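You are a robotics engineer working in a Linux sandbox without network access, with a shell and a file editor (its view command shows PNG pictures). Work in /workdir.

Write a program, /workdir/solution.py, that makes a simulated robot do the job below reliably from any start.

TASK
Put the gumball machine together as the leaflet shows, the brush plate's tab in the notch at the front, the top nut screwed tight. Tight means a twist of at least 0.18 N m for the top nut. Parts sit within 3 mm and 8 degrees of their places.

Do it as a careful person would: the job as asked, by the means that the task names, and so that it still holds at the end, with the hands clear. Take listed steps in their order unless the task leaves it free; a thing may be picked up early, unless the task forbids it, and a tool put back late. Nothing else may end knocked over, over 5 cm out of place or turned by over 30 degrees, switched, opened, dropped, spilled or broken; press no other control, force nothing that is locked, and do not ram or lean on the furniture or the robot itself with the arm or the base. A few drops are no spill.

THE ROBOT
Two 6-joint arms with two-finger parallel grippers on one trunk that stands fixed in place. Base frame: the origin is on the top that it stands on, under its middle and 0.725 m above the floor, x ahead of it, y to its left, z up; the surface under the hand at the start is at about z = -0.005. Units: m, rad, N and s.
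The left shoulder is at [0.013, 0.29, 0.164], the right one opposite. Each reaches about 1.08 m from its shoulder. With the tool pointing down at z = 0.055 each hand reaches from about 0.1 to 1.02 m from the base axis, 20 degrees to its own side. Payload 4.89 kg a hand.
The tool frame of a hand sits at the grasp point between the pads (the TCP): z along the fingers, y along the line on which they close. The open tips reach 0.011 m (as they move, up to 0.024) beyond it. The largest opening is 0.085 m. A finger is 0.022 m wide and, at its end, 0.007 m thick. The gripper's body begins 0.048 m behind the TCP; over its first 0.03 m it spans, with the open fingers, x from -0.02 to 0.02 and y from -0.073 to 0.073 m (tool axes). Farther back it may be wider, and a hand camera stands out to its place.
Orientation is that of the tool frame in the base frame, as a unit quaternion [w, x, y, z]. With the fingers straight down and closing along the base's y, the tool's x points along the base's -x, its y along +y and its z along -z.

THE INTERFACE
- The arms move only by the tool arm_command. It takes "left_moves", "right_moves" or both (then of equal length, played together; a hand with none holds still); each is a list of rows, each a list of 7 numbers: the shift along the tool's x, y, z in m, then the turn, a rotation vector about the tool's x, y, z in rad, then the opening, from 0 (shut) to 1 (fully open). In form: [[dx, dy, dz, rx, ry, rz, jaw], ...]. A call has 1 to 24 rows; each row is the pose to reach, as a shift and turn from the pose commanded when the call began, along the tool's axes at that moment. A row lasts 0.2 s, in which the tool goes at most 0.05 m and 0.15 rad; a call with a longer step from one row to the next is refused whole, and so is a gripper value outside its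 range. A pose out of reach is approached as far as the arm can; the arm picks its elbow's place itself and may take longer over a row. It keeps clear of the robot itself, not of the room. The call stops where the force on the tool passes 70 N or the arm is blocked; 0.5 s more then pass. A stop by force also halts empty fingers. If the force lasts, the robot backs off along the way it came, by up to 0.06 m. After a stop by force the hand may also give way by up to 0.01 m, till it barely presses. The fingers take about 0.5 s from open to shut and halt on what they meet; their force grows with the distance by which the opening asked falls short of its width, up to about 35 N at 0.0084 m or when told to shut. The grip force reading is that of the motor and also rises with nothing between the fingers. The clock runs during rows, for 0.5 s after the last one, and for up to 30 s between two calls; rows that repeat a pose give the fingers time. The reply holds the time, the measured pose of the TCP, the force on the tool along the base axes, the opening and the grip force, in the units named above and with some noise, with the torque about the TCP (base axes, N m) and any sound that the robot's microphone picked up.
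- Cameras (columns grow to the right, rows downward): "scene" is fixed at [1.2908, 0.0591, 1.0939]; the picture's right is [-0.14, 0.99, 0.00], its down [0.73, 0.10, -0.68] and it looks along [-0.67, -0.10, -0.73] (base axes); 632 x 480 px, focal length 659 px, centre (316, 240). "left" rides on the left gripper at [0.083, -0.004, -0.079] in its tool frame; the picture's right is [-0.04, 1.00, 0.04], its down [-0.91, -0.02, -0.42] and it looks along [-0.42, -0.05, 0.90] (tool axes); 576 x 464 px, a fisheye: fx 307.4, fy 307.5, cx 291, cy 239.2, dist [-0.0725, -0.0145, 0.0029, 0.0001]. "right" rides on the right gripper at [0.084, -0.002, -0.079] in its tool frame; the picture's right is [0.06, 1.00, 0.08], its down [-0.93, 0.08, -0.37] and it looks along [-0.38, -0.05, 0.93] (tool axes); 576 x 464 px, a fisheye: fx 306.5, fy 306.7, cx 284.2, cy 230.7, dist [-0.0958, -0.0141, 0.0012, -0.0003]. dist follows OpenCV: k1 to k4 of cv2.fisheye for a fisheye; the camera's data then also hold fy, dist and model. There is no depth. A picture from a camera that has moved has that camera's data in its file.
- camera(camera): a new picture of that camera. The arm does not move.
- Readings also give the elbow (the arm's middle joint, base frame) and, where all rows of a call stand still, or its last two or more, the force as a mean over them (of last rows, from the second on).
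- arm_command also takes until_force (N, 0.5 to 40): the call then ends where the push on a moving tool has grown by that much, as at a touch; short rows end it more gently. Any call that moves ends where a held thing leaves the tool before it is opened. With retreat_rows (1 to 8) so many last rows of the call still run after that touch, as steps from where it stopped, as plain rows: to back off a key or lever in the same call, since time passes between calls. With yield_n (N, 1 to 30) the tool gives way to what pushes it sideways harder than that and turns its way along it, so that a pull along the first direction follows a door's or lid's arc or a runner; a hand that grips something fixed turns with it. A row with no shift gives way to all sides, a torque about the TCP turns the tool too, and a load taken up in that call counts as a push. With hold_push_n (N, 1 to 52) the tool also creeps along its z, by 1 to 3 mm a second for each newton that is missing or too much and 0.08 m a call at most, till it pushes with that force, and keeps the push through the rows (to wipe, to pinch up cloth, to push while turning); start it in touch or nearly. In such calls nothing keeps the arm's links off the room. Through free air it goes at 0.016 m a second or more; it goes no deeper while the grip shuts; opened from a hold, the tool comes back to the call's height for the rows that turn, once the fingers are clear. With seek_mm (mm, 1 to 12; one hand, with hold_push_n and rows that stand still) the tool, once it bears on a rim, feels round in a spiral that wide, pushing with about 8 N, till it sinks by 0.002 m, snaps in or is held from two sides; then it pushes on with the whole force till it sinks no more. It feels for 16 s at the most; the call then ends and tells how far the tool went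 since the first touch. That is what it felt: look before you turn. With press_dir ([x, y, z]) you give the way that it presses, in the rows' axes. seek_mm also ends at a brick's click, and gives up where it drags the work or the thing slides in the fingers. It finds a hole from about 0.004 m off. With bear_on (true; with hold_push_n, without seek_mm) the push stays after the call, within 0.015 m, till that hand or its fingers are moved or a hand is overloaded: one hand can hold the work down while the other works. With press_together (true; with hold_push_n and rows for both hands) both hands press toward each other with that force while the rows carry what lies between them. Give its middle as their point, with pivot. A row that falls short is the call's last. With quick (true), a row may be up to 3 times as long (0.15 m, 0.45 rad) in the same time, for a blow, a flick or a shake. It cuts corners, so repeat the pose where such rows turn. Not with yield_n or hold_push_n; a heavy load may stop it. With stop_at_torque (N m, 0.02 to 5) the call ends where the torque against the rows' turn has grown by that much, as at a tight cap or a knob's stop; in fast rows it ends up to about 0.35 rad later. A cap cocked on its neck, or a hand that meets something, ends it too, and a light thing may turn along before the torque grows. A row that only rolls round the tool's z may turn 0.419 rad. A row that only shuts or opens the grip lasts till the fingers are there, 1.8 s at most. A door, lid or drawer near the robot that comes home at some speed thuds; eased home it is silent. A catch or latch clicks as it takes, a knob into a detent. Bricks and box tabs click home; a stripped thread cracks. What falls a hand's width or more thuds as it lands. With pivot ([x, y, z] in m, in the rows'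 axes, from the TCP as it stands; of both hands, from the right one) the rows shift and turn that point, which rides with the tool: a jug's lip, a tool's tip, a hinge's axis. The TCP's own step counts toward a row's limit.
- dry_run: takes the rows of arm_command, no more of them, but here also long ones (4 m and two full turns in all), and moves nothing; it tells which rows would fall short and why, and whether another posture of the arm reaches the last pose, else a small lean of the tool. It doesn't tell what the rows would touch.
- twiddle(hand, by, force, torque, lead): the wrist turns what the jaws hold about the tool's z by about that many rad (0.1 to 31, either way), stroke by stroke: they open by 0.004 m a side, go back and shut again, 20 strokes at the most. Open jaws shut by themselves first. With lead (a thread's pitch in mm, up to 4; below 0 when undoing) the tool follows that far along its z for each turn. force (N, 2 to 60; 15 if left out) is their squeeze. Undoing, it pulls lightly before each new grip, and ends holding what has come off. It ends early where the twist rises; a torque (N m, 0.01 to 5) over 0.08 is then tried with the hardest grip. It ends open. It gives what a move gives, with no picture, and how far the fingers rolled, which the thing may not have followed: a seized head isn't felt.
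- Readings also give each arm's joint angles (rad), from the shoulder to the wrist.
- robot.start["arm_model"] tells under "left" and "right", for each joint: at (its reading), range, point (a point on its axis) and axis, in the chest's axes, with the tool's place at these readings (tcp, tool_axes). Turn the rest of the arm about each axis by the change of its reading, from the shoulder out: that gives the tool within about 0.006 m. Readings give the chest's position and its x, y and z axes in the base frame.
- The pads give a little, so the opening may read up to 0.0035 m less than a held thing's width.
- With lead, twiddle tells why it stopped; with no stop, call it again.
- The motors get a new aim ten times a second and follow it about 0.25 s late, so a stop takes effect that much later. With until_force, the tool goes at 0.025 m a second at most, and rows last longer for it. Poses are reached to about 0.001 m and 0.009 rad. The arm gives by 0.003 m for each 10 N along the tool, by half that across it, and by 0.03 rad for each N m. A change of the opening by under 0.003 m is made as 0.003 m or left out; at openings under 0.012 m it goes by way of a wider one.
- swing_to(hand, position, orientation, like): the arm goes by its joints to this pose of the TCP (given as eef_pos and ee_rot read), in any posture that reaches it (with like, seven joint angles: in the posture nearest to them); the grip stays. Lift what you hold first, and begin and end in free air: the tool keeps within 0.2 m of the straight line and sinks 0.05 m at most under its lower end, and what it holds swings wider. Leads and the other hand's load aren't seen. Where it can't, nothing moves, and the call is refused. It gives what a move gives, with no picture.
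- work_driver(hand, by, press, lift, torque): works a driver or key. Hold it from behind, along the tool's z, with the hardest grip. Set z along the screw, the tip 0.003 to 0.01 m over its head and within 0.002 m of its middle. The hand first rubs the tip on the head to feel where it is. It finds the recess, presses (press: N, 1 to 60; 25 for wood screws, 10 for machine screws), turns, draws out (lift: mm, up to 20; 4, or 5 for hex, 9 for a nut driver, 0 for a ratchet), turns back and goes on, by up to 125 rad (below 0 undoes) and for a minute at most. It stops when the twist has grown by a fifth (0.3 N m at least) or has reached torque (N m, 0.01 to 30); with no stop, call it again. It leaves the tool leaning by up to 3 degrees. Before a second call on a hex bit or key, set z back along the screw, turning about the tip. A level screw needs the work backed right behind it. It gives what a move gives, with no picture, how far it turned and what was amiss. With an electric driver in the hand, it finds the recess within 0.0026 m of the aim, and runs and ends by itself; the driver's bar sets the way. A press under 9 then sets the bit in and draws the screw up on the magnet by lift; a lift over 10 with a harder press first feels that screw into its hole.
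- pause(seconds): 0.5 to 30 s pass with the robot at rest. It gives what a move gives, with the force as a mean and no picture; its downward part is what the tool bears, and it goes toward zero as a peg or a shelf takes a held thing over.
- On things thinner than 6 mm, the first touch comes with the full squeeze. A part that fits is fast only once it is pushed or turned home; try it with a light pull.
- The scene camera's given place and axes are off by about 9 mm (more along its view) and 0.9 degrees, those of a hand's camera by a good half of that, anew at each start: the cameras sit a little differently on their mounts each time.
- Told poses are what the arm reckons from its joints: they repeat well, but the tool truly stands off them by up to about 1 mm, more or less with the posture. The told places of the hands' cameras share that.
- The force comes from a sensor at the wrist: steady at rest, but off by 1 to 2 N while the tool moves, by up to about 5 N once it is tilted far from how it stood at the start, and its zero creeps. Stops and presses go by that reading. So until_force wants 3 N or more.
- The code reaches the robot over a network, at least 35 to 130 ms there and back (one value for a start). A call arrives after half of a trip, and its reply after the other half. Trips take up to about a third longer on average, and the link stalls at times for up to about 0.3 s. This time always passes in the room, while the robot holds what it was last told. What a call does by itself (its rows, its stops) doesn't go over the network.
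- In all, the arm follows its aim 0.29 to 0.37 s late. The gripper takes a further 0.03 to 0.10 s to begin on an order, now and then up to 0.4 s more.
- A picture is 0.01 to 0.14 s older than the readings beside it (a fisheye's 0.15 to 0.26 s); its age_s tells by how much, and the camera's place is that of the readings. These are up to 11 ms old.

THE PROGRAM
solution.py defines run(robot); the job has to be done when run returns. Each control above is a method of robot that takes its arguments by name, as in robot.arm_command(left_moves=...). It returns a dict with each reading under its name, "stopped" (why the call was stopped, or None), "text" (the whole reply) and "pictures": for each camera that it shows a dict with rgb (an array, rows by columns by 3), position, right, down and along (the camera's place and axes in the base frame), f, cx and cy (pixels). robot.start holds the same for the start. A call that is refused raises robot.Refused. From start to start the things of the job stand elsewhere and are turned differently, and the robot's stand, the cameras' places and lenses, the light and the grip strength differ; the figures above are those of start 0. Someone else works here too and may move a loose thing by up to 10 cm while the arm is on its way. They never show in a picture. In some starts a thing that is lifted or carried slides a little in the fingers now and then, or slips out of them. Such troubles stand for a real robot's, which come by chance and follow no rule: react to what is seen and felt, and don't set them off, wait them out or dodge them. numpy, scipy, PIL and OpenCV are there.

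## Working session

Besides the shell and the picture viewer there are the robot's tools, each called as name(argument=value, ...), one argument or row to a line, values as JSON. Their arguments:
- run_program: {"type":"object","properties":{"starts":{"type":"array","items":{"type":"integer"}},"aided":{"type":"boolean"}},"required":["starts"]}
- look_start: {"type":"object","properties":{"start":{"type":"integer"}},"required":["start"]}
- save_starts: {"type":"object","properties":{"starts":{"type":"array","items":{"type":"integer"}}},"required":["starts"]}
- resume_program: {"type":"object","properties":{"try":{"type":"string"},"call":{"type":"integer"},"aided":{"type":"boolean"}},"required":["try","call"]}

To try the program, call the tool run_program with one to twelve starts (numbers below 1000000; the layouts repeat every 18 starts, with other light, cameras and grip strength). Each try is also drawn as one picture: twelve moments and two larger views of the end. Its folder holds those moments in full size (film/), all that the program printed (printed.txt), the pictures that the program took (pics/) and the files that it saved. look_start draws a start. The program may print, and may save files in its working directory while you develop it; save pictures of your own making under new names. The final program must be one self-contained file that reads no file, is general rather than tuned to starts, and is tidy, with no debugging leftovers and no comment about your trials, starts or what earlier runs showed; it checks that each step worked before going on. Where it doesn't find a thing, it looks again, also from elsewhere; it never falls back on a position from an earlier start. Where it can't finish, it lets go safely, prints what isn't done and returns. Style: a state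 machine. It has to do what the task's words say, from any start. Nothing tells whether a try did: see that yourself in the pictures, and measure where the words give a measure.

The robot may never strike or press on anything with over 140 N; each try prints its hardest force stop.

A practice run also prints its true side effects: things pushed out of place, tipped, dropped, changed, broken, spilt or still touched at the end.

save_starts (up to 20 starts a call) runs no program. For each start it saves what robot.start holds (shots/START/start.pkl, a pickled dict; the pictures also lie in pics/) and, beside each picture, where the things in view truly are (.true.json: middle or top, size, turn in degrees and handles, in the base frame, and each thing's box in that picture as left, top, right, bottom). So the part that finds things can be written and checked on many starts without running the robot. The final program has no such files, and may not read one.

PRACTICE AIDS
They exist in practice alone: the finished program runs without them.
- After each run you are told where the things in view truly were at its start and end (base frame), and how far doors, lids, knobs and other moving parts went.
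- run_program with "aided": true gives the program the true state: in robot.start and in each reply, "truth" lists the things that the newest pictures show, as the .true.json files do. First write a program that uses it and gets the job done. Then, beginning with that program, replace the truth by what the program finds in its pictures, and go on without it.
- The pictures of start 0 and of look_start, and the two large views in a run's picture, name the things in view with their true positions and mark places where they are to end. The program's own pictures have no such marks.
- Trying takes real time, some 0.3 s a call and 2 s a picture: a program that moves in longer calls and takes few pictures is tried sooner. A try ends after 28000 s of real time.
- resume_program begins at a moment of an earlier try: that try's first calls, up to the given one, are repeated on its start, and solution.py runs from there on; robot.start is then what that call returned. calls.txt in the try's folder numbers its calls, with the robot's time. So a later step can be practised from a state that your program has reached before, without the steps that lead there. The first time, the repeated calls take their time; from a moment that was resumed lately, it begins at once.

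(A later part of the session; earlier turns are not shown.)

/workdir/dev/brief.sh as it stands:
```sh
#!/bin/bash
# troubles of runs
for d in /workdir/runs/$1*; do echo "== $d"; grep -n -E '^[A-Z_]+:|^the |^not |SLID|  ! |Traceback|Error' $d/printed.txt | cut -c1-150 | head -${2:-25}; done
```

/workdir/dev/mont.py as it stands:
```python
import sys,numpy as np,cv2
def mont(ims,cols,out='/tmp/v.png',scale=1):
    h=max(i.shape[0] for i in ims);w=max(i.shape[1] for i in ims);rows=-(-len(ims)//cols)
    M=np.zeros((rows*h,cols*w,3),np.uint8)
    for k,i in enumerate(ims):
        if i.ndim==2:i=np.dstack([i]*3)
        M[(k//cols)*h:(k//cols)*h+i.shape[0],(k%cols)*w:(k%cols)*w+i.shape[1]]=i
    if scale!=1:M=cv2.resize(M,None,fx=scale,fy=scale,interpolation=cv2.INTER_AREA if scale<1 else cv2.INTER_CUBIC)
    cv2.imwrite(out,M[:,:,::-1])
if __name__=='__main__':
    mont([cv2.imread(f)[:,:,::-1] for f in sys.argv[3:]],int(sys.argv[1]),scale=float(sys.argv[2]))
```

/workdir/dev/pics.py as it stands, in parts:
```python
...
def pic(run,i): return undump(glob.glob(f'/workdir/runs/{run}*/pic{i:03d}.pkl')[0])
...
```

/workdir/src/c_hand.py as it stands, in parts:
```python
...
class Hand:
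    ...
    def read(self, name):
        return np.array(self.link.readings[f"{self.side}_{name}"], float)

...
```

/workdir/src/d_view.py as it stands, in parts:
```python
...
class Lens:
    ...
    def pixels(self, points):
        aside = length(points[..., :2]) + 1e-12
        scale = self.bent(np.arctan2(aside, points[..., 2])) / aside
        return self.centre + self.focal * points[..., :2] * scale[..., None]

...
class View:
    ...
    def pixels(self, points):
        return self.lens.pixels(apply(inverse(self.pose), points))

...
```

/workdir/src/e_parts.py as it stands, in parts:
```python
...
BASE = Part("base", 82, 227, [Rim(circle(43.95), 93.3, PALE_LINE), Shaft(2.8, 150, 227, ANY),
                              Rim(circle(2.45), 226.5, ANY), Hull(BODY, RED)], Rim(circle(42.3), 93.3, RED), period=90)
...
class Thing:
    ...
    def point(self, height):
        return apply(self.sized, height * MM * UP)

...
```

```bash
cd /workdir && dev/brief.sh 037; sed -n '/1 CHOOSE/,/3 CHOOSE/p' runs/037_start42/printed.txt | cut -c1-170
```

```text
== /workdir/runs/037_start36
105:the globe is not where it was
== /workdir/runs/037_start37
== /workdir/runs/037_start38
== /workdir/runs/037_start39
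32:APPROACH: no free way for the right arm
68:    SLID pic 42 agree 0.63 free 0.65 slide [ 0.1 -0.2  0.2] turn [-17.5  -0.   11.6] true-est [-7. -1. -3.] yaw 20
70:    SLID pic 45 agree 0.47 free 0.57 slide [ 0.1 -0.2  0.1] turn [12.5  0.  -8.3] true-est [-2. -4. -3.] yaw 6
72:    SLID pic 46 agree 0.51 free 0.64 slide [-0.   0.3 -0.1] turn [ 2.6  0.  -1.7] true-est [-1. -3. -2.] yaw 2
130:INSPECT: the gasket does not show in its place
== /workdir/runs/037_start41
39:    SLID pic 30 agree 0.71 free 0.73 slide [ 0.8 -0.  -0.5] turn [-1.9 -6.2 -0.7] true-est [ 1. -1. -1.] yaw -1
107:    ! 201 stopped in row 3 (right hand): the held thing left the tool; the commanded pose is now the measured one
108:GRASP: the globe slipped out of the fingers
139:    SLID pic 71 agree 0.66 free 0.70 slide [ 0.  -0.9 -1.5] turn [-1.   0.3 -0.9] true-est [-2.  0. -1.]
188:the top nut is not where it was
== /workdir/runs/037_start42
71:    SLID pic 32 agree 0.55 free 0.58 slide [0.2 0.1 0.2] turn [ 7.1  0.  -5.9] true-est [ 0. -2.  1.] yaw -10
73:    SLID pic 35 agree 0.60 free 0.64 slide [ 0.1 -0.   0.1] turn [-6.9 -0.   5.7] true-est [-0. -0.  0.] yaw -1
124:    SLID pic 55 agree 0.65 free 0.66 slide [-1.3  0.5  0.7] turn [-1.9  0.4 -2. ] true-est [-1. -0.  3.]
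[call 131 t 248 real 327] 1 CHOOSE
    grip left (50, 0) 0 yaws -69 51 room 24 
[call 131 t 248 real 327] 1 APPROACH
    fit brush plate pic 28 agree 0.78 seen 1.00 shift [ 0.3 -0.2  0. ] yaw -0.4 true-est [1. 0. 0.] yaw 0
    fit brush plate pic 29 agree 0.78 seen 1.00 shift [ 0.1 -0.3  0. ] yaw 0.2 true-est [0. 1. 0.] yaw 0
[call 137 t 262 real 339] 1 GRASP
    fit brush plate pic 30 agree 0.66 seen 0.51 shift [-0.2  0.5  0. ] yaw -0.4 true-est [-0.  1.  0.] yaw -0
    hold pic 31 agree 0.60 free 0.62 slide [0.  0.2 0. ] turn [ 0.2  0.  -0.2] true-est [ 0.  1. -0.] yaw -1
[call 145 t 272 real 350] 1 CARRY
    route planner
[call 147 t 281 real 361] 1 AIM
    SLID pic 32 agree 0.55 free 0.58 slide [0.2 0.1 0.2] turn [ 7.1  0.  -5.9] true-est [ 0. -2.  1.] yaw -10
    fit base pic 34 agree 0.87 seen 1.54 shift [ 0.3 -0.7 -1.5] yaw -1.6 true-est [0. 1. 2.] yaw 1
    SLID pic 35 agree 0.60 free 0.64 slide [ 0.1 -0.   0.1] turn [-6.9 -0.   5.7] true-est [-0. -0.  0.] yaw -1
[call 154 t 289 real 376] 1 LOWER
    hold pic 36 agree 0.58 free 0.63 slide [-0.4 -0.  -0.5] turn [-0.2 -0.   0.2] true-est [-0.  0.  1.] yaw -1
    feel False h 186.3 df [-0.2 -0.3  0.2]
    feel False h 141.1 df [0.3 0.3 0. ]
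    feel False h 96.2 df [-0.2  0.  -0.1]
    feel True h 85.5 df [-0.7 -0.3  1. ]
[call 161 t 308 real 401] 1 RELEASE
[call 164 t 313 real 406] 1 INSPECT
    fit brush plate pic 37 agree 0.59 seen 1.00 shift [1.4 0.1 0. ] yaw -2.0 true-est [-2.  0.  5.] yaw -3
[call 166 t 315 real 408] 1 NEXT
[call 166 t 315 real 408] 2 CHOOSE
    grip right (31, -3) 0 yaws 112 465 room 38 
[call 166 t 315 real 408] 2 APPROACH
    fit rod sleeve pic 38 agree 0.78 seen 1.00 shift [0.6 0.2 0. ] yaw 0.0 true-est [ 0. -1. -0.]
    fit rod sleeve pic 39 agree 0.82 seen 1.00 shift [-0. -0.  0.] yaw 0.0 true-est [ 0. -1. -0.]
[call 172 t 330 real 421] 2 GRASP
    fit rod sleeve pic 40 agree 0.81 seen 0.63 shift [ 0.1 -0.1  0. ] yaw 0.0 true-est [ 0. -1. -0.]
    hold pic 41 agree 0.84 free 0.85 slide [-0.  -0.1 -0. ] turn [ 0.1 -0.   0.1] true-est [ 0. -1.  0.]
[call 180 t 339 real 432] 2 CARRY
    route [[0.78, -0.09, 0.03, 1.97], [0.73, -0.12, 0.03, 1.83], [0.73, -0.12, 0.25, 1.83], [0.62, -0.18, 0.25, 1.83]]
[call 182 t 347 real 440] 2 AIM
    hold pic 42 agree 0.73 free 0.76 slide [ 0. -0.  0.] turn [ 0.1 -0.1  0.1] true-est [-0. -0.  0.]
    fit base pic 44 agree 0.70 seen 2.00 shift [ 0.5  1.1 -0.5] yaw 0.6 true-est [-0. -0.  1.] yaw 0
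    hold pic 45 agree 0.80 free 0.80 slide [-0.2  0.2 -0.1] turn [-0.1  0.1 -0. ] true-est [-1. -1.  0.]
[call 189 t 355 real 454] 2 LOWER
    hold pic 46 agree 0.83 free 0.84 slide [ 0.1 -0.1  0.1] turn [-0. -0. -0.] true-est [-0. -1.  0.]
    feel False h 186.3 df [0.1 0.2 0.2]
    feel False h 141.0 df [-0.3 -0.1 -0.3]
    feel True h 103.4 df [ 0.  -0.3  1. ]
    feel True h 103.3 df [-0.2  0.   0.9]
    feel True h 103.2 df [ 1.8 -0.6  1.4]
    feel True h 103.1 df [1.5 1.5 1.7]
    feel True h 103.2 df [-0.7  0.   0.8]
[call 203 t 382 real 498] 2 RELEASE
[call 206 t 386 real 503] 2 INSPECT
    fit rod sleeve pic 47 agree 0.53 seen 1.00 shift [-1.   1.1  0. ] yaw 0.0 true-est [-0. -2.  6.]
[call 208 t 388 real 505] 2 NEXT
[call 208 t 388 real 505] 3 CHOOSE
```

```bash
cd /workdir && for d in runs/03[3-7]*; do echo "== $d"; sed -n '/1 LOWER/,/1 NEXT/p' $d/printed.txt | grep -E 'feel True|fit brush' | cut -c1-130; done; cat dev/pics.py; ls runs/037_start42 | grep -v pkl; rm -f /tmp/v.png; python dev/pics.py 037_start42 37 47
```

```text
== runs/033_start0
== runs/033_start2
== runs/033_start3
== runs/033_start5
== runs/033_start7
== runs/034_start1
== runs/034_start22
== runs/034_start7
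== runs/035_start0
    feel True h 92.8 df [ 0.   0.7 -0.3]
    feel True h 92.0 df [-0.2  0.6  1.1]
    feel True h 91.6 df [0.7 0.1 1. ]
    feel True h 91.1 df [0.2 0.6 2.6]
    feel True h 91.1 df [ 0.2 -0.2  1.8]
    feel True h 90.9 df [0.7 0.1 1.8]
    feel True h 91.2 df [-0.9 -0.5  1.7]
    feel True h 92.8 df [-1.1  1.3  0. ]
    feel True h 91.6 df [0.  0.3 2.6]
    feel True h 92.1 df [0.1 0.4 0.3]
    feel True h 91.3 df [-0.3  0.6  0.1]
    feel True h 91.2 df [0.3 0.5 1.6]
    feel True h 91.0 df [1.  0.7 2. ]
    feel True h 91.4 df [ 0.2 -0.7  1.6]
    feel True h 91.1 df [0.  0.4 1.5]
    feel True h 90.9 df [-0.1  0.1  2.4]
    feel True h 91.0 df [ 0.8 -1.5  1.8]
    feel True h 91.2 df [0.4 0.7 1.6]
    feel True h 91.5 df [-0.4  0.7  2.3]
    feel True h 91.9 df [0.6 0.8 0.8]
    feel True h 91.4 df [2.9 0.3 1.8]
    feel True h 91.6 df [2.9 2.8 2.9]
    feel True h 91.8 df [1.3 1.  0.8]
    feel True h 93.8 df [2.  2.1 1.5]
    feel True h 93.6 df [-0.2  0.7  0.8]
    feel True h 94.1 df [-0.7 -0.8  0.4]
    feel True h 93.7 df [-1.4  0.6  0.8]
    feel True h 94.2 df [-3.3 -0.5  1.5]
    feel True h 94.4 df [-3.4 -1.3  1.9]
    feel True h 94.6 df [-3.  -2.8  2. ]
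    feel True h 94.2 df [-2.9 -2.9  0.3]
    feel True h 94.3 df [ 0.7 -3.   2. ]
    feel True h 94.0 df [-1.2 -2.3  0.6]
    feel True h 93.0 df [ 0.6 -4.4 -0.8]
    feel True h 94.3 df [ 0.5 -3.6  0.7]
    feel True h 93.9 df [ 2.3 -0.3  0. ]
    feel True h 93.5 df [ 1.7 -1.1  1.6]
    feel True h 91.0 df [-0.2  0.2 -0.2]
    feel True h 90.5 df [0.8 0.1 1.7]
    feel True h 90.5 df [ 0.3 -0.1  2. ]
    feel True h 90.2 df [ 0.  -1.   1.6]
    feel True h 90.3 df [0.  0.6 2.1]
    feel True h 89.9 df [1.1 0.7 2.8]
    feel True h 90.2 df [0.1 0.5 1.7]
    feel True h 90.1 df [-0.3  0.6  1. ]
    feel True h 90.0 df [0.3 0.2 2.7]
    feel True h 90.2 df [0.4 0.2 1.3]
    feel True h 90.3 df [1.3 0.2 2.6]
    feel True h 90.0 df [0.7 1.2 1.6]
    feel True h 90.5 df [0.6 0.7 0.7]
    feel True h 90.0 df [-0.1  0.8  1.8]
    feel True h 90.0 df [-2.9 -1.7  0.7]
    feel True h 89.7 df [-0.3  1.3  0.3]
    feel True h 89.6 df [-2.2 -2.2  1.9]
    feel True h 90.0 df [0.5 0.2 2.1]
    feel True h 89.7 df [-0.1 -0.8  2. ]
    feel True h 89.8 df [1.8 2.1 2.3]
    feel True h 90.0 df [0.1 0.2 2. ]
    feel True h 91.5 df [2.4 0.  0.2]
    feel True h 92.7 df [ 0.9  1.6 -0.9]
    feel True h 90.7 df [ 0.6 -0.5  1.7]
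    feel True h 90.7 df [-2.   0.1  2.8]
    feel True h 91.9 df [-0.9  0.2 -0.2]
    feel True h 92.8 df [-4.1  0.6  1.4]
    feel True h 91.4 df [-5.3  0.5 -0.9]
    feel True h 91.9 df [-5.9  0.   1.4]
    feel True h 92.2 df [-4.3 -2.9  1.3]
    feel True h 93.0 df [-1.1 -1.5  0.2]
    feel True h 92.2 df [-3.5 -2.5  0.2]
    feel True h 92.9 df [-1.1 -4.5  1.1]
    feel True h 92.7 df [-1.1 -2.4 -0.4]
    feel True h 93.6 df [ 1.9 -0.7 -0.6]
    feel True h 92.7 df [ 1.8 -1.  -2.2]
    feel True h 92.7 df [ 3.8  1.5 -3.1]
    feel True h 3.8 df [-0.2 -0.7  1. ]
    fit brush plate pic 42 agree 0.88 seen 1.00 shift [0.8 1.6 0. ] yaw 0.6 true-est [-1. -1. -1.] yaw 0
    fit brush plate pic 43 agree 0.87 seen 1.00 shift [ 0.3 -0.   0. ] yaw 0.2 true-est [-1. -1. -1.] yaw 0
    fit brush plate pic 44 agree 0.82 seen 0.81 shift [ 0.1 -0.1  0. ] yaw -0.1 true-est [-1. -1. -1.] yaw 0
    feel True h 91.7 df [-0.3 -0.5  0. ]
    feel True h 90.9 df [-0.2 -0.1  0.7]
    feel True h 90.7 df [ 0.3 -0.7  2. ]
    feel True h 90.5 df [-0.2 -0.6  1.1]
    feel True h 90.9 df [-0.2  0.2  1.1]
    feel True h 90.2 df [-0.1 -0.5  1.5]
    feel True h 90.3 df [ 0.  -0.2  1. ]
    feel True h 90.7 df [ 0.3 -0.4  2. ]
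    feel True h 90.6 df [ 3.  -0.2  2.8]
    feel True h 90.5 df [0.5 2.2 1.6]
    feel True h 90.6 df [1.2 2.1 2.5]
    feel True h 90.4 df [0.  0.3 1.5]
    feel True h 90.4 df [-0.2 -0.9  0.9]
    feel True h 90.5 df [-0.9  0.   1.8]
    feel True h 90.5 df [-0.4 -0.7  1.9]
    feel True h 89.5 df [-0.3 -0.4  1. ]
    feel True h 89.4 df [ 0.  -1.   1.8]
    feel True h 89.7 df [ 0.1 -0.8  1.5]
    feel True h 89.5 df [-0.1 -1.   1.3]
    feel True h 89.4 df [-0.3 -1.   1.8]
    feel True h 89.0 df [ 0.  -0.1  1.5]
    feel True h 89.1 df [ 0.1 -0.9  1.4]
    feel True h 88.9 df [ 0.9 -0.5  1.6]
    feel True h 89.0 df [-0.3 -0.4  1.5]
    feel True h 89.0 df [ 0.1 -0.4  1.9]
    feel True h 89.1 df [-0.3 -0.6  1.2]
    feel True h 89.1 df [-0.5 -1.1  2.3]
    feel True h 89.3 df [ 0.1 -0.7  1.1]
    feel True h 89.2 df [-1.4 -0.6  1.1]
    feel True h 89.0 df [-1.4 -2.5  1.9]
    feel True h 88.9 df [-0.1  0.9  2.3]
    feel True h 90.2 df [-0.2 -1.5  3.4]
    feel True h 90.4 df [ 0.3 -2.1  3.2]
    feel True h 90.3 df [ 3.5 -2.7  0.9]
    feel True h 89.9 df [ 4.5 -0.1  0.8]
    feel True h 89.4 df [ 2.2 -1.2  4.1]
    feel True h 89.0 df [ 2.3 -1.5  3.3]
    feel True h 89.3 df [2.7 1.2 3.5]
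    feel True h 89.1 df [ 0.4 -0.2  1.9]
    feel True h 89.3 df [ 0.9 -0.3  0.3]
    feel True h 91.0 df [-1.7  0.5  0.5]
    feel True h 89.2 df [-1.6  1.   0. ]
    feel True h 91.0 df [-2.6  0.7  0.7]
    feel True h 91.1 df [-2.4 -1.1 -0.6]
    feel True h 91.7 df [-4.2 -1.1  0.6]
    feel True h 91.2 df [-2.8 -0.5 -1.5]
    feel True h 90.1 df [-1.8 -4.7 -2.7]
    feel True h 90.6 df [ 1.7 -6.1  0.4]
    feel True h 90.8 df [ 0.8 -6.1  0.6]
    feel True h 90.8 df [ 3.3 -3.7  1.7]
    feel True h 90.8 df [ 3.2 -3.8  1.8]
    feel True h 89.9 df [ 5.3 -0.5  0.2]
    feel True h 89.8 df [ 0.  -0.4  0.8]
    feel True h 89.6 df [ 0.  -0.6  1.4]
    feel True h 89.3 df [-0.4 -0.3  0.9]
    feel True h 89.5 df [ 0.1 -0.8  1.9]
    feel True h 89.0 df [-0.1 -0.7  0.8]
    feel True h 89.0 df [ 0.  -0.9  1.6]
    feel True h 88.9 df [-0.2 -0.4  1.9]
    feel True h 89.2 df [-0.2 -0.7  1. ]
    feel True h 88.9 df [-0.1 -0.3  1.6]
    feel True h 88.8 df [ 0.1 -0.6  1.9]
    feel True h 89.1 df [ 0.2 -0.4  1.7]
    feel True h 89.0 df [ 0.1 -0.1  1.5]
    feel True h 88.7 df [-0.3 -0.6  1.8]
    feel True h 88.9 df [-0.3 -0.7  2. ]
    feel True h 89.0 df [ 0.4 -0.5  1.7]
    feel True h 89.0 df [-0.4 -0.4  1.5]
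    feel True h 89.0 df [ 0.3 -0.6  1.7]
    feel True h 88.8 df [ 3.2 -3.1  1.8]
    feel True h 89.8 df [ 2.3 -2.7  1.4]
    feel True h 91.1 df [ 3.9 -3.5  0.2]
    feel True h 89.7 df [ 2.7 -0.2  0.7]
    feel True h 90.3 df [2.9 0.3 1.8]
    feel True h 89.3 df [ 0.9 -1.4  1.3]
    feel True h 89.2 df [1.  1.1 2.4]
    feel True h 89.1 df [0.  0.2 1.7]
    feel True h 89.8 df [-0.2  0.3  0.1]
    feel True h 90.8 df [-0.4 -2.  -0.7]
    feel True h 91.2 df [-0.4  0.1  0.9]
    feel True h 90.5 df [-2.1  0.   0.4]
    feel True h 90.1 df [-4.  -1.9 -0.5]
    feel True h 91.1 df [-2.3 -3.1  0.6]
    feel True h 90.9 df [ 0.5 -2.8 -0.4]
    feel True h 90.3 df [ 1.3 -3.6 -2. ]
    feel True h 91.1 df [ 2.5 -5.9  3.9]
    feel True h 90.7 df [ 2.9 -2.4 -0.4]
    feel True h 89.9 df [ 1.2 -0.8  0.8]
    feel True h 90.2 df [ 3.2 -2.7  3.3]
    feel True h 97.8 df [ 0.2 -0.5  2.6]
== runs/035_start10
== runs/035_start4
    feel True h 81.1 df [ 0.3 -0.2  1.2]
    fit brush plate pic 37 agree 0.76 seen 1.00 shift [-0.8 -0.5  0. ] yaw -0.0 true-est [ 0.  1. -1.] yaw 0
== runs/035_start8
    feel True h 81.3 df [0.4 0.  1.3]
    fit brush plate pic 36 agree 0.67 seen 1.00 shift [ 0.6 -0.5  0. ] yaw 0.4 true-est [1. 0. 0.] yaw -0
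== runs/036_start26
== runs/036_start40
== runs/037_start36
    feel True h 82.0 df [-0.2 -0.2  1.1]
    fit brush plate pic 32 agree 0.74 seen 1.00 shift [1.  0.8 0. ] yaw 1.6 true-est [-0. -1. -1.] yaw -0
== runs/037_start37
    feel True h 81.4 df [ 0.4 -0.1  1. ]
    fit brush plate pic 32 agree 0.78 seen 1.00 shift [0.  0.9 0. ] yaw -0.6 true-est [-1. -1. -1.] yaw 0
== runs/037_start38
    feel True h 81.8 df [-0.1 -0.7  0.7]
    fit brush plate pic 32 agree 0.66 seen 1.00 shift [0.2 0.1 0. ] yaw 0.4 true-est [-1. -0. -1.] yaw -1
== runs/037_start39
    feel True h 83.0 df [0.2 0.  0.1]
    fit brush plate pic 47 agree 0.73 seen 0.92 shift [ 0.5 -0.3  0. ] yaw 1.1 true-est [-1. -2. -3.] yaw 0
== runs/037_start41
    feel True h 82.8 df [-0.2 -0.2  0.7]
    fit brush plate pic 32 agree 0.79 seen 1.00 shift [ 0.7 -0.2  0. ] yaw 0.5 true-est [ 1. -1. -1.] yaw -1
== runs/037_start42
    feel True h 85.5 df [-0.7 -0.3  1. ]
    fit brush plate pic 37 agree 0.59 seen 1.00 shift [1.4 0.1 0. ] yaw -2.0 true-est [-2.  0.  5.] yaw -3
exec(open('/workdir/dev/off.py').read())
exec(open('/workdir/dev/wrap.py').read())
def pic(run,i): return undump(glob.glob(f'/workdir/runs/{run}*/pic{i:03d}.pkl')[0])
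def held(p): return replace(p['held'],pose=p['tool']@p['held'].pose)
def show(run,I,cols=3,scale=.8): mont([pic(run,i)['view'].rgb for i in I],cols,scale=scale)
if len(sys.argv)>2 and sys.argv[0].endswith('pics.py'):
    if os.path.exists('/tmp/v.png'): os.remove('/tmp/v.png')
    show(sys.argv[1],[int(a) for a in sys.argv[2:]])
def state(run,c): return undump(glob.glob(f'/workdir/runs/{run}*/state{c}.pkl')[0])[0]
def sideview(p,h=(60,110),r=70,res=.2,g=5,c=None):
    v=p['view'];b=p['things'][BASE];s=p['scale'];c=b.position if c is None else c;a=azimuth(v.eye-c)
    return plane(dict(rgb=v.rgb),c,s*heading(a+np.pi/2),s*UP,(-r,r),h,res,.8,g,v.pixels)
calls.txt
film
film.png
pics
printed.txt
replies.txt
solution.py
```

View /tmp/v.png

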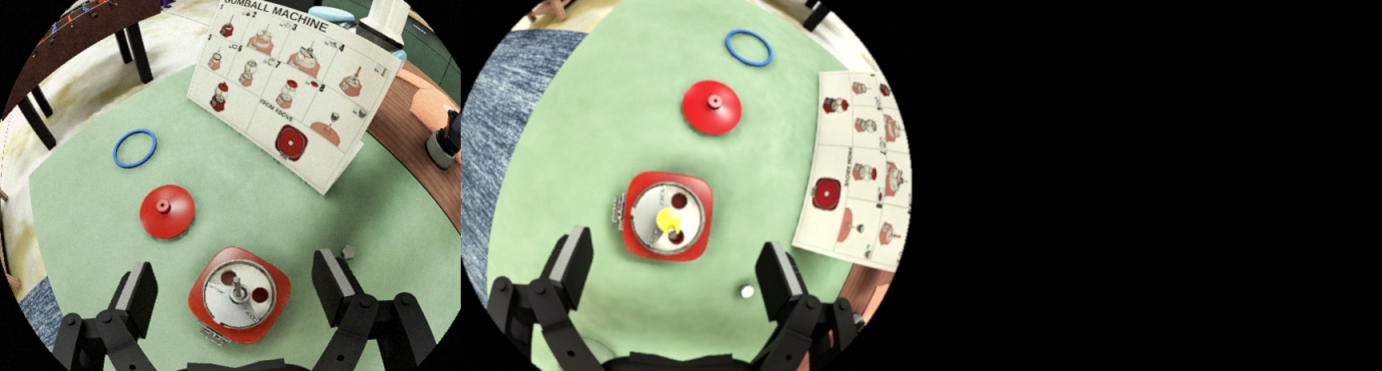

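```bash
cd /workdir && cat src/e_parts.py
```

```text
# ---------------------------------------------------------------------------------------------
# The parts' outlines, and their fit to pictures
#
# Sizes here are in mm, for a machine of scale 1; the true scale is found at each start. A part's
# frame lies on its axis at its foot, with z up and x toward the front (notch, tab).
# ---------------------------------------------------------------------------------------------

def circle(radius, squareness=2):
    """A contour round the axis; a radius below zero makes it that of a hole."""
    ring = heading(np.sign(radius) * np.linspace(0, 2 * np.pi, int(np.clip(abs(radius) * 2.5, 25, 73))))[:, :2]
    return abs(radius) * ring / np.linalg.norm(ring, squareness, axis=1, keepdims=True)


def polyline(*corners, step=3):
    legs = [np.linspace(first, last, int(length(np.subtract(last, first)) / step) + 2)[:-1]
            for first, last in zip(corners, corners[1:])]
    return np.concatenate(legs + [corners[-1:]])


def arc(radius, first, last):
    return radius * heading(np.linspace(first, last, int((last - first) / 4) + 2) * DEG)[:, :2]


def at_height(contour, height):
    return np.column_stack([contour, np.full(len(contour), height)])


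@dataclass
class Rim:
    """A level edge, by its contour with the material on the left."""
    contour: np.ndarray
    height: float
    shade: tuple

    def edges(self, eye):
        corners = MM * at_height(self.contour, self.height)
        along = unit(np.diff(corners, axis=0))
        return Edges((corners[1:] + corners[:-1]) / 2, along, np.cross(along, UP), self.shade)

    def support(self, normals):
        """Where planes with these normals touch the rim, if it is round."""
        radius = length(self.contour[0]) * np.sign(self.contour[1, 1])
        return MM * (radius * unit(normals * [1, 1, 0]) + self.height * UP)


@dataclass
class Lip(Rim):
    """The rim at the upper (end 1) or lower (end -1) end of a glass tube, where it borders on less glass."""
    end: int

    def edges(self, eye):
        edges = super().edges(eye)
        sight = eye - edges.points
        return edges[self.end * sight[:, 2] * np.sum(sight * edges.outward, -1) < 0]


@dataclass
class Shaft:
    """The two flanks of a cylinder on the axis."""
    radius: float
    bottom: float
    top: float
    shade: tuple

    def edges(self, eye):
        count = int((self.top - self.bottom) * length(unit(eye - self.top * MM * UP)[:2]) / 2)
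        spread = np.arccos(min(self.radius * MM / (length(eye[:2]) + 1e-9), 1))
        return joined([straight_edge(MM * (self.radius * side + self.bottom * UP),
                                     MM * (self.radius * side + self.top * UP), side, self.shade, count)
                       for side in heading(azimuth(eye) + np.array([-spread, spread]))])


@dataclass
class Hull:
    """The silhouette of a convex body, by its corners."""
    corners: np.ndarray
    shade: tuple
    step: float = 5

    def edges(self, eye):
        corners = MM * self.corners
        axes = np.linalg.svd((corners.mean(0) - eye)[None])[2]
        rays = (corners - eye) @ axes.T
        order = cv2.convexHull(np.float32(rays[:, 1:] / rays[:, :1]), returnPoints=False)[:, 0]
        sides = corners[np.roll(order, -1)] - corners[order]
        ends = np.cumsum(length(sides))
        way = np.arange(0, ends[-1], self.step * MM)
        side = np.searchsorted(ends, way)
        along = unit(sides[side])
        points = (corners[order] + sides)[side] - (ends[side] - way)[:, None] * along
        outward = np.cross(along, unit(points - eye))
        return Edges(points, along, outward * np.sign(outward @ (eye - corners.mean(0)))[:, None], self.shade)


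@dataclass
class Ball:
    """A sphere on the axis, of which only a belt is there."""
    radius: float
    middle: float
    belt: float
    shade: tuple

    def edges(self, eye):
        centre, radius = self.middle * MM * UP, self.radius * MM
        toward, share = unit(eye - centre), min(radius / length(eye - centre), 1)
        ring = heading(all_round(120))[:, :2] @ np.linalg.svd(toward[None])[2][1:]
        outward = share * toward + np.sqrt(1 - share ** 2) * ring
        edges = Edges(centre + radius * outward, np.cross(toward, ring), outward, self.shade)
        return edges[np.abs(outward[:, 2]) * self.radius < self.belt / 2]

    def support(self, normals):
        return MM * (self.middle * UP + self.radius * normals)


@dataclass(eq=False)
class Part:
    """A part's looks.

    mark is the round feature by which it is found; column (radius, top) hides the features behind it;
    it looks the same every period degrees (0: it is round); opaque lists prisms that can't be seen
    through; details are features that show only from close by. With a lying height, that of its middle,
    these are the looks of a part that has fallen on its side.
    """
    name: str
    radius: float
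    height: float
    features: list
    mark: object
    column: tuple = (0, 0)
    period: int = 0
    opaque: list = ()
    details: list = ()
    lying: float = 0.0

    @property
    def middle_height(self):
        return self.lying or self.height / 2

    def edges(self, eye):
        close = length(eye - self.height * MM * UP) < 0.21
        edges = joined([feature.edges(eye) for feature in [*self.features, *self.details * int(close)]])
        (radius, top), sight = np.array(self.column) * MM, eye - edges.points
        nearest = -np.sum(edges.points[:, :2] * sight[:, :2], -1) / (length(sight[:, :2]) ** 2 + 1e-12)
        share = np.minimum(nearest, (top - edges.points[:, 2]) / np.maximum(sight[:, 2], 1e-6))
        behind = (share > 0) & (length((edges.points + share[:, None] * sight)[:, :2]) < radius)
        return edges[~behind | (length(edges.points[:, :2]) < radius + 0.5 * MM)]


def marked(name, radius, height, features, **more):
    return Part(name, radius, height, features, features[0], **more)


WHEEL = marked("candy wheel", 41.3, 27.2, [
    Rim(circle(41.3), 11.3, WHITE), Rim(circle(-3.3), 27.2, BRIGHT),
    *(Rim(circle(-10.6) + 26.3 * out[:2], 11.3, WHITE) for out in heading(all_round(3)))], period=120,
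    opaque=[(circle(43)[::3], 0, 12)])
PLATE = Part("brush plate", 45.3, 16.9, [
    Rim(circle(-8.25), 16.9, BRIGHT), Rim(circle(12), 16.9, ANY),
    Rim(arc(41.2, -73, -8), 1.8, ANY), Rim(arc(41.2, 8, 73), 1.8, ANY),
    Rim(polyline((41.5, -4.5), (45.2, -4.5), (45.2, 4.5), (41.5, 4.5), step=1.5), 1.8, ANY),
    Rim(polyline((10.6, 39.8), (-2.5, 13.5), step=2), 1.8, ANY),
    Rim(polyline((-2.5, -13.5), (10.6, -39.8), step=2), 1.8, ANY)],
    Rim(circle(41.2), 1.8, NOT_GREEN), column=(12.2, 16.9), period=360,
    opaque=[(np.concatenate([arc(47, -78, 78)[::3], circle(14)[::3]]), 0, 4), (circle(13.5), 0, 17)])
SLEEVE = marked("rod sleeve", 14.3, 80, [
    Rim(circle(14.3), 3.4, YELLOW), Shaft(7.15, 15, 80, YELLOW), Rim(circle(7.15), 80, YELLOW),
    Rim(circle(-3.15), 80, BRIGHT)], column=(7.5, 80), opaque=[(circle(16), 0, 4), (circle(8.5), 0, 80)])
GASKET = marked("gasket", 54.4, 7.4, [Rim(circle(54.4), 6.6, BLUE), Rim(circle(-46.2), 6.6, BLUE)],
                opaque=[(np.concatenate([circle(56)[at:at + 7:3], circle(45)[at:at + 7:3]]), 0, 7.4)
                        for at in range(0, 72, 6)])
GLOBE = Part("globe", 67, 115, [Ball(63.9, 57.6, 84, DARK_LINE)], Ball(66.7, 57.6, 84, SHADOW),
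             details=[Rim(circle(-46.5), 115, NOT_GREEN), Rim(circle(49.8), 115, NOT_GREEN),
                      Rim(circle(47.5), 6.5, DARK_LINE)])
LYING_GLOBE = Part("globe", 76, 115, GLOBE.features + [Lip(circle(49.5), 57.6 + 57.1 * end, GLASS, end) for end in (1, -1)],
                   Ball(66.7, 66.7, 84, SHADOW), period=180, lying=66.7)
LID = marked("lid", 52.7, 31, [Rim(circle(52.7), 9, RED), Rim(circle(-3.2), 31, BRIGHT)],
             opaque=[(circle(54.5)[::3], 4, 10)])
NUT = Part("top nut", 12, 23.6, [Rim(circle(11.05), 23.5, ANY)], Rim(circle(11.05), 23.5, NOT_GREEN),
           opaque=[(circle(13), 0, 24)])
BODY = np.concatenate([at_height(circle(65.6, 3.8), 1), at_height(circle(65.6, 3.8), 8),
                       at_height(circle(58.3, 4.1), 68.3)])
BASE = Part("base", 82, 227, [Rim(circle(43.95), 93.3, PALE_LINE), Shaft(2.8, 150, 227, ANY),
                              Rim(circle(2.45), 226.5, ANY), Hull(BODY, RED)], Rim(circle(42.3), 93.3, RED), period=90)


def may_move(shifts=(), turns=(), growth=0.0):
    """The freedom of a fit, from vectors along which the thing may shift and about which it may turn."""
    return np.array([(*shift, 0, 0, 0, 0) for shift in shifts] + [(0, 0, 0, *turn, 0) for turn in turns]
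                    + [(0, 0, 0, 0, 0, 0, growth)])


def on_the_level(part, rise=0.0, growth=0.0):
    """The freedom of a part that stands on something level."""
    return may_move(np.diag([0.01, 0.01, rise]), 0.2 * np.diag(np.bool_([part.lying, part.lying, part.period])), growth)


@dataclass
class Thing:
    """A part somewhere. seen tells how many of its outlines were in sight, agreement their share on edges."""
    part: Part
    pose: np.ndarray
    scale: float
    seen: float = 0.0
    agreement: float = 0.0

    @property
    def position(self):
        return self.pose[:3, 3]

    @property
    def sized(self):
        return self.pose @ np.diag([self.scale] * 3 + [1])

    @property
    def middle(self):
        return self.point(self.part.height / 2)

    def point(self, height):
        return apply(self.sized, height * MM * UP)

    def balls(self):
        """Balls (x, y, z, radius) that cover it."""
        radius, half = self.part.radius, self.part.height / 2
        size = max(min(radius, half), 15)
        centres = (max(half, size) * UP + max(radius - size, 0) * heading(all_round(8))
                   + max(half - size, 0) * np.outer(np.linspace(-1, 1, 8), UP))
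        return at_height(apply(self.sized, MM * centres), 1.2 * size * self.scale * MM)

    def post(self):
        """An upright cylinder (x, y, radius, top) that covers it."""
        x, y, z = self.middle
        return x, y, self.part.radius * self.scale * MM, z + self.part.middle_height * self.scale * MM

    def solids(self):
        """Corners of convex bodies that cover what can't be seen through."""
        return [apply(self.sized, MM * np.concatenate([at_height(contour, height) for height in heights]))
                for contour, *heights in self.part.opaque]

    def outline(self, view):
        """The edges that a view can show of it, with their pixels and normals, and their share of all."""
        edges = self.part.edges(apply(inverse(self.pose), view.eye) / self.scale)
        pixels, normals = edges.seen(view, self.sized)
        clear = sample(view.clear, pixels, cv2.INTER_NEAREST) > 0
        return edges[clear], pixels[clear], normals[clear], clear.mean()

    def promise(self, views, reach):
        """How much of an edge its outline finds when it is shifted within reach."""
        total = 0.0
        for view in views:
            edges, pixels, normals, share = self.outline(view)
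            if share > 0.3:
                pixels += best_shift(view, pixels, normals, edges.shades, self.in_pixels(view, reach))
                total += np.sqrt(np.clip(edge_strength(view, pixels, normals, edges.shades), 0, 40)).mean()
        return total

    def in_pixels(self, view, size):
        return np.ceil(size * view.lens.focal[0] / length(view.eye - self.middle))

    def judged(self, views):
        """The thing with its agreement: edges count where they lie on the outline and run along it."""
        seen = agreed = 0.0
        for view in views:
            edges, pixels, normals, share = self.outline(view)
            if share > 0.3:
                found, strength = nearest_edges(view, pixels, normals, edges.shades, 1.5)
                across = np.abs(edge_strength(view, found, normals @ QUARTER_TURN, edges.shades))
                seen += share
                agreed += share * np.mean(np.clip((strength - 1.5 * across - 1) / 3, 0, 1))
        return replace(self, seen=seen, agreement=agreed / (seen + 1e-9))

    def fitted(self, views, freedom, reach, pivot=None):
        """The thing moved onto the edges that the views show within reach of its outline.

        Each row of freedom is a way in which it may move, and about how far: a shift (3 numbers),
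        a turn about the pivot (3) and a growth (1).
        """
        pivot = frame(self.middle if pivot is None else pivot)
        freedom = freedom[length(freedom) > 0]
        free = unit(freedom)

        def moved(values):
            change = values @ free
            return replace(self, pose=pivot @ small_pose(change) @ inverse(pivot) @ self.pose,
                           scale=self.scale + change[6])

        def misses(values):
            sized = moved(values).sized
            return np.concatenate([np.sum((view.pixels(apply(sized, points)) - found) * normals, -1)
                                   for view, points, found, normals in matches] + [[]])

        values = np.zeros(len(free))
        for leap, step, tolerance in ((reach, 3, 2.0), (0, 3, 1.0), (0, 2, 0.6), (0, 2, 0.4)):
            thing, matches = moved(values), []
            for view in views:
                edges, pixels, normals, share = thing.outline(view)
                if share > 0.3:
                    if leap:
                        pixels += best_shift(view, pixels, normals, edges.shades, thing.in_pixels(view, leap))
                    found, strength = nearest_edges(view, pixels, normals, edges.shades, step)
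                    matches.append((view, *(array[strength > 2] for array in (edges.points, found, normals))))
            values = least_squares(misses, values, length(freedom), tolerance, 2)
        return moved(values).judged(views)
```

```bash
cd /workdir && cat dev/off.py | head -60; grep -n "brush plate\|wheel" runs/037_start42/printed.txt | tail -5; sed -n '/0 LOWER/,/0 NEXT/p' runs/037_start42/printed.txt; grep -A22 -- '--- 160 \|--- 161 ' runs/037_start42/replies.txt | grep -v 'right_\|chest\|joint\|elbow' | cut -c1-150
```

```text
import pickle,sys,glob,time,os;sys.path.insert(0,'/workdir/dev')
from mont import *
for f in sorted(glob.glob('/workdir/src/*.py')): exec(compile(open(f).read(),f,'exec'))
np.set_printoptions(precision=4,suppress=True,linewidth=170)
def toolpose(p,h=None):
    r=p['readings'];h=h or p['cam'];return frame(r[h+'_eef_pos'],Rotation.from_quat(np.roll(r[h+'_ee_rot'],-1)).as_matrix())
def load(run,verbose=True):
    D=pickle.load(open(glob.glob(f'/workdir/runs/{run}*/log.pkl')[0],'rb'))
    D['lens']={c:Lens(p) for c,p in D['start']['pictures'].items() if c!='scene'}
    D['V']=[View(p,D['lens'][p['cam']]) if p['cam']!='scene' else None for p in D['log']]
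    for cam in('left','right'):
        I=[i for i,p in enumerate(D['log']) if p['cam']==cam and p['tag'] in('start','around')];V=[D['V'][i] for i in I]
        for v in V: v.clear[cv2.blur(v.rgb.max(2),(5,5))<35]=0
        n=calibrate_aim(V);m=calibrate_place(V,inverse(toolpose(D['log'][I[0]]))@V[0].told,D['log'][I[1]]['readings'][cam+'_width'])
        c=V[0].lens.correction
        if verbose: print(cam,n,m,c[:3,3]*1e3,rotation_vector(c[:3,:3])/DEG)
    return D
from cam0 import plane
def side(D,i,c,ur,vr,res,g=5,gam=.8):
    v=D['V'][i];c=np.array(c,float);a=azimuth(v.eye-c)
    print(i,'elev %.0f dist %.3f'%(np.degrees(np.arcsin(unit(v.eye-c)[2])),length(v.eye-c)))
    return plane(D['log'][i],c,heading(a+np.pi/2),UP,ur,vr,res,gam,g,v.pixels)
def top(D,i,c,a,r,res,g=5,gam=.8):
    return plane(D['log'][i],c,heading(np.array(a)),heading(np.array(a+np.pi/2)),(-r,r),(-r,r),res,gam,g,D['V'][i].pixels)
def crop(v,c,r,K):
    u=v.pixels(np.array(c));return cv2.resize(cv2.getRectSubPix(v.rgb,(2*r,2*r),tuple(map(float,np.rint(u)+.5))),None,fx=K,fy=K,interpolation=cv2.INTER_CUBIC)
def cached(run):
    """load with calibration cached"""
    d=glob.glob(f'/workdir/runs/{run}*/log.pkl')[0];f=d.replace('log.pkl','cal.pkl')
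    if not os.path.exists(f):
        D=load(run);pickle.dump({c:l.correction for c,l in D['lens'].items()},open(f,'wb'));return D
    D=pickle.load(open(d,'rb'));D['lens']={c:Lens(p) for c,p in D['start']['pictures'].items() if c!='scene'}
    for c,m in pickle.load(open(f,'rb')).items():
        if c!='scene': D['lens'][c].correction=m
    D['V']=[View(p,D['lens'][p['cam']]) if p['cam']!='scene' else None for p in D['log']];return D
AROUND=[os.path.basename(d) for d in sorted(glob.glob('/workdir/runs/009_*')+glob.glob('/workdir/runs/010_*'))]
import json,re
TRUTH=json.load(open('/workdir/dev/truth.json'))
def truth(run): return TRUTH[str(int(re.search(r'start(\d+)',glob.glob(f'/workdir/runs/{run}*')[0])[1])%18)]
def true_scale(run): return truth(run)['globe']['size'][0]/.134
def plot(x,Y,title='',step=2,w=300,h=200):
    im=np.full((h,w,3),255,np.uint8);Y=np.reshape(Y,(len(x),-1));lo,hi=Y.min(),Y.max();X=lambda x_:(x_-x[0])/(x[-1]-x[0])*(w-10)+5
    for t in np.arange(np.ceil(x[0]/step)*step,x[-1],step): cv2.line(im,(int(X(t)),14),(int(X(t)),h-12),(215,215,215));cv2.putText(im,'%g'%t,(int(X(t))-7,h-2),0,.33,(0,0,0))
    for j in range(Y.shape[1]): cv2.polylines(im,[np.c_[X(x),h-14-(Y[:,j]-lo)/(hi-lo+1e-9)*(h-30)].astype(np.int32)],False,[(255,0,0),(0,160,0),(0,0,255),(0,0,0)][j%4],1,cv2.LINE_AA)
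    cv2.putText(im,f'{title} [{lo:.0f},{hi:.0f}]',(4,11),0,.4,(0,0,0));return im
NAMES={'candy wheel':WHEEL,'brush plate':PLATE,'rod sleeve':SLEEVE,'gasket':GASKET,'globe':GLOBE,'gumball machine lid':LID,'top nut':NUT,'gumball machine base':BASE}
def true_thing(run,name):
    t=truth(run)[name];k=true_scale(run);a=(t['yaw']-90)*DEG;c=np.array(t['centre'])-{'brush plate':.0165,'gumball machine base':.0063}.get(name,0)*k*heading(np.array(a));c[2]=t['foot_top_z'][0]
    return Thing(NAMES[name],upright(c,a),k)
class FakeLink: pass
def masked(run):
    D=cached(run);R=FakeLink();R.start=D['start'];B=Bench(R)
    for h in B.hands: h.lens=D['lens'][h.side]
    for i,p in enumerate(D['log']):
        B.link.readings=p['readings']
        if p['cam']!='scene': D['V'][i]=B.view(B.hands[p['cam']=='right'],p)
    for c in('left','right'): calibrate_colour([v for p,v in zip(D['log'],D['V']) if p['cam']==c and p['tag'] in('start','around')])
    D['HV']=[v for p,v in zip(D['log'],D['V']) if p['cam']!='scene' and p['tag'] in('start','around')];D['B']=B;return D
def overlay(v,ths,r=None,size=380):
    ths=ths if isinstance(ths,list) else [ths];P=np.concatenate([t.outline(v)[1] for t in ths]);c=np.rint((P.min(0)+P.max(0))/2) if len(P) else np.array([288,232]);r=r or (int(np.ptp(P,axis=0).max()/2+8) if len(P) else 200);K=size/(2*r)
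58:    fit candy wheel pic 27 agree 0.94 seen 1.00 shift [0.6 0.5 0. ] yaw 1.8 true-est [-0.  0. -0.] yaw -0
63:    fit brush plate pic 28 agree 0.78 seen 1.00 shift [ 0.3 -0.2  0. ] yaw -0.4 true-est [1. 0. 0.] yaw 0
64:    fit brush plate pic 29 agree 0.78 seen 1.00 shift [ 0.1 -0.3  0. ] yaw 0.2 true-est [0. 1. 0.] yaw 0
66:    fit brush plate pic 30 agree 0.66 seen 0.51 shift [-0.2  0.5  0. ] yaw -0.4 true-est [-0.  1.  0.] yaw -0
82:    fit brush plate pic 37 agree 0.59 seen 1.00 shift [1.4 0.1 0. ] yaw -2.0 true-est [-2.  0.  5.] yaw -3
[call 72 t 164 real 204] 0 LOWER
    hold pic 26 agree 0.97 free 0.98 slide [-0.3 -0.2 -0.4] turn [ 0.  0. -0.] true-est [1. 1. 0.] yaw 0
    feel True h 201.5 df [-0.2 -0.4 -0.1]
    feel True h 201.9 df [0.8 2.4 1.3]
    feel True h 201.5 df [1.3 0.9 0.5]
    feel True h 184.7 df [ 0.  -1.8 -0.2]
    feel True h 174.7 df [ 0.8 -0.6  0.1]
    feel True h 157.9 df [0.8 0.8 0.3]
    feel True h 146.4 df [0.7 0.6 1.4]
    feel True h 142.7 df [ 1.7  0.6 -0.2]
    feel True h 139.9 df [ 2.  -0.2  0.4]
    feel True h 131.8 df [1.1 1.5 0.8]
    feel True h 130.4 df [1.1 1.2 1.2]
    feel True h 124.9 df [0.2 0.2 0.9]
    feel True h 117.3 df [ 2.  -0.4  0.4]
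    feel True h 112.2 df [-0.7  1.3  1.8]
    feel True h 110.4 df [-1.3  1.1  0.6]
    feel True h 112.1 df [0.4 0.3 0.3]
    feel True h 111.5 df [-0.7  1.   1.3]
    feel True h 112.5 df [-0.9  1.6  0.3]
    feel True h 106.9 df [1.9 1.6 0.8]
    feel True h 107.7 df [-0.2  2.4  1.5]
    feel True h 104.6 df [0.  0.8 0.3]
    feel True h 99.8 df [0.2 1.  0.5]
    feel True h 101.0 df [-0.6  0.4  1.7]
    feel True h 76.4 df [ 0.7  0.8 -1.7]
    feel True h 77.0 df [0.1 0.6 1.5]
    feel True h 70.1 df [8.1 0.4 1.1]
[call 126 t 242 real 320] 0 RELEASE
[call 129 t 247 real 325] 0 INSPECT
    fit candy wheel pic 27 agree 0.94 seen 1.00 shift [0.6 0.5 0. ] yaw 1.8 true-est [-0.  0. -0.] yaw -0
[call 131 t 248 real 327] 0 NEXT
--- 160 arm_command {'until_force': 4}
time: 306.4
left_eef_pos: [0.6243, -0.1705, 0.1192]
left_ee_rot: [-0.386, -0.381, 0.822, -0.175]
left_force: [1.7, -0.9, 2.2]
left_moment: [0.29, -0.08, -0.18]
left_width: 0.0244
left_grasp_force: 34.3
--- 161 arm_command {'until_force': 4}
time: 308.5
left_eef_pos: [0.6238, -0.1707, 0.1085]
left_ee_rot: [-0.386, -0.38, 0.822, -0.175]
left_force: [1.0, -1.2, 3.2]
left_moment: [0.24, -0.1, -0.16]
left_width: 0.0244
left_grasp_force: 35.2
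stopped in row 7 (left hand): the force on the tool changed by as much as was asked; the commanded pose now lies on the row's line, as far along as th
--- 162 arm_command {}
```

```bash
cd /workdir && rm -f /tmp/v.png; cat > /tmp/z.py <<'E'
exec(open('/workdir/dev/pics.py').read())
ims=[]
for run,i in (('037_start42',37),('037_start42',43),('037_start42',44),('037_start41',32)):
    p=pic(run,i);v=p['view'];b=p['things'][BASE]
    c=v.pixels(b.point(90)[None])[0].astype(int)
    ims.append(cv2.resize(v.rgb[max(c[1]-60,0):c[1]+60,c[0]-60:c[0]+60],(480,480),interpolation=cv2.INTER_CUBIC))
mont(ims,4,scale=.8)
E
python /tmp/z.py
```

```text
(no output)
```

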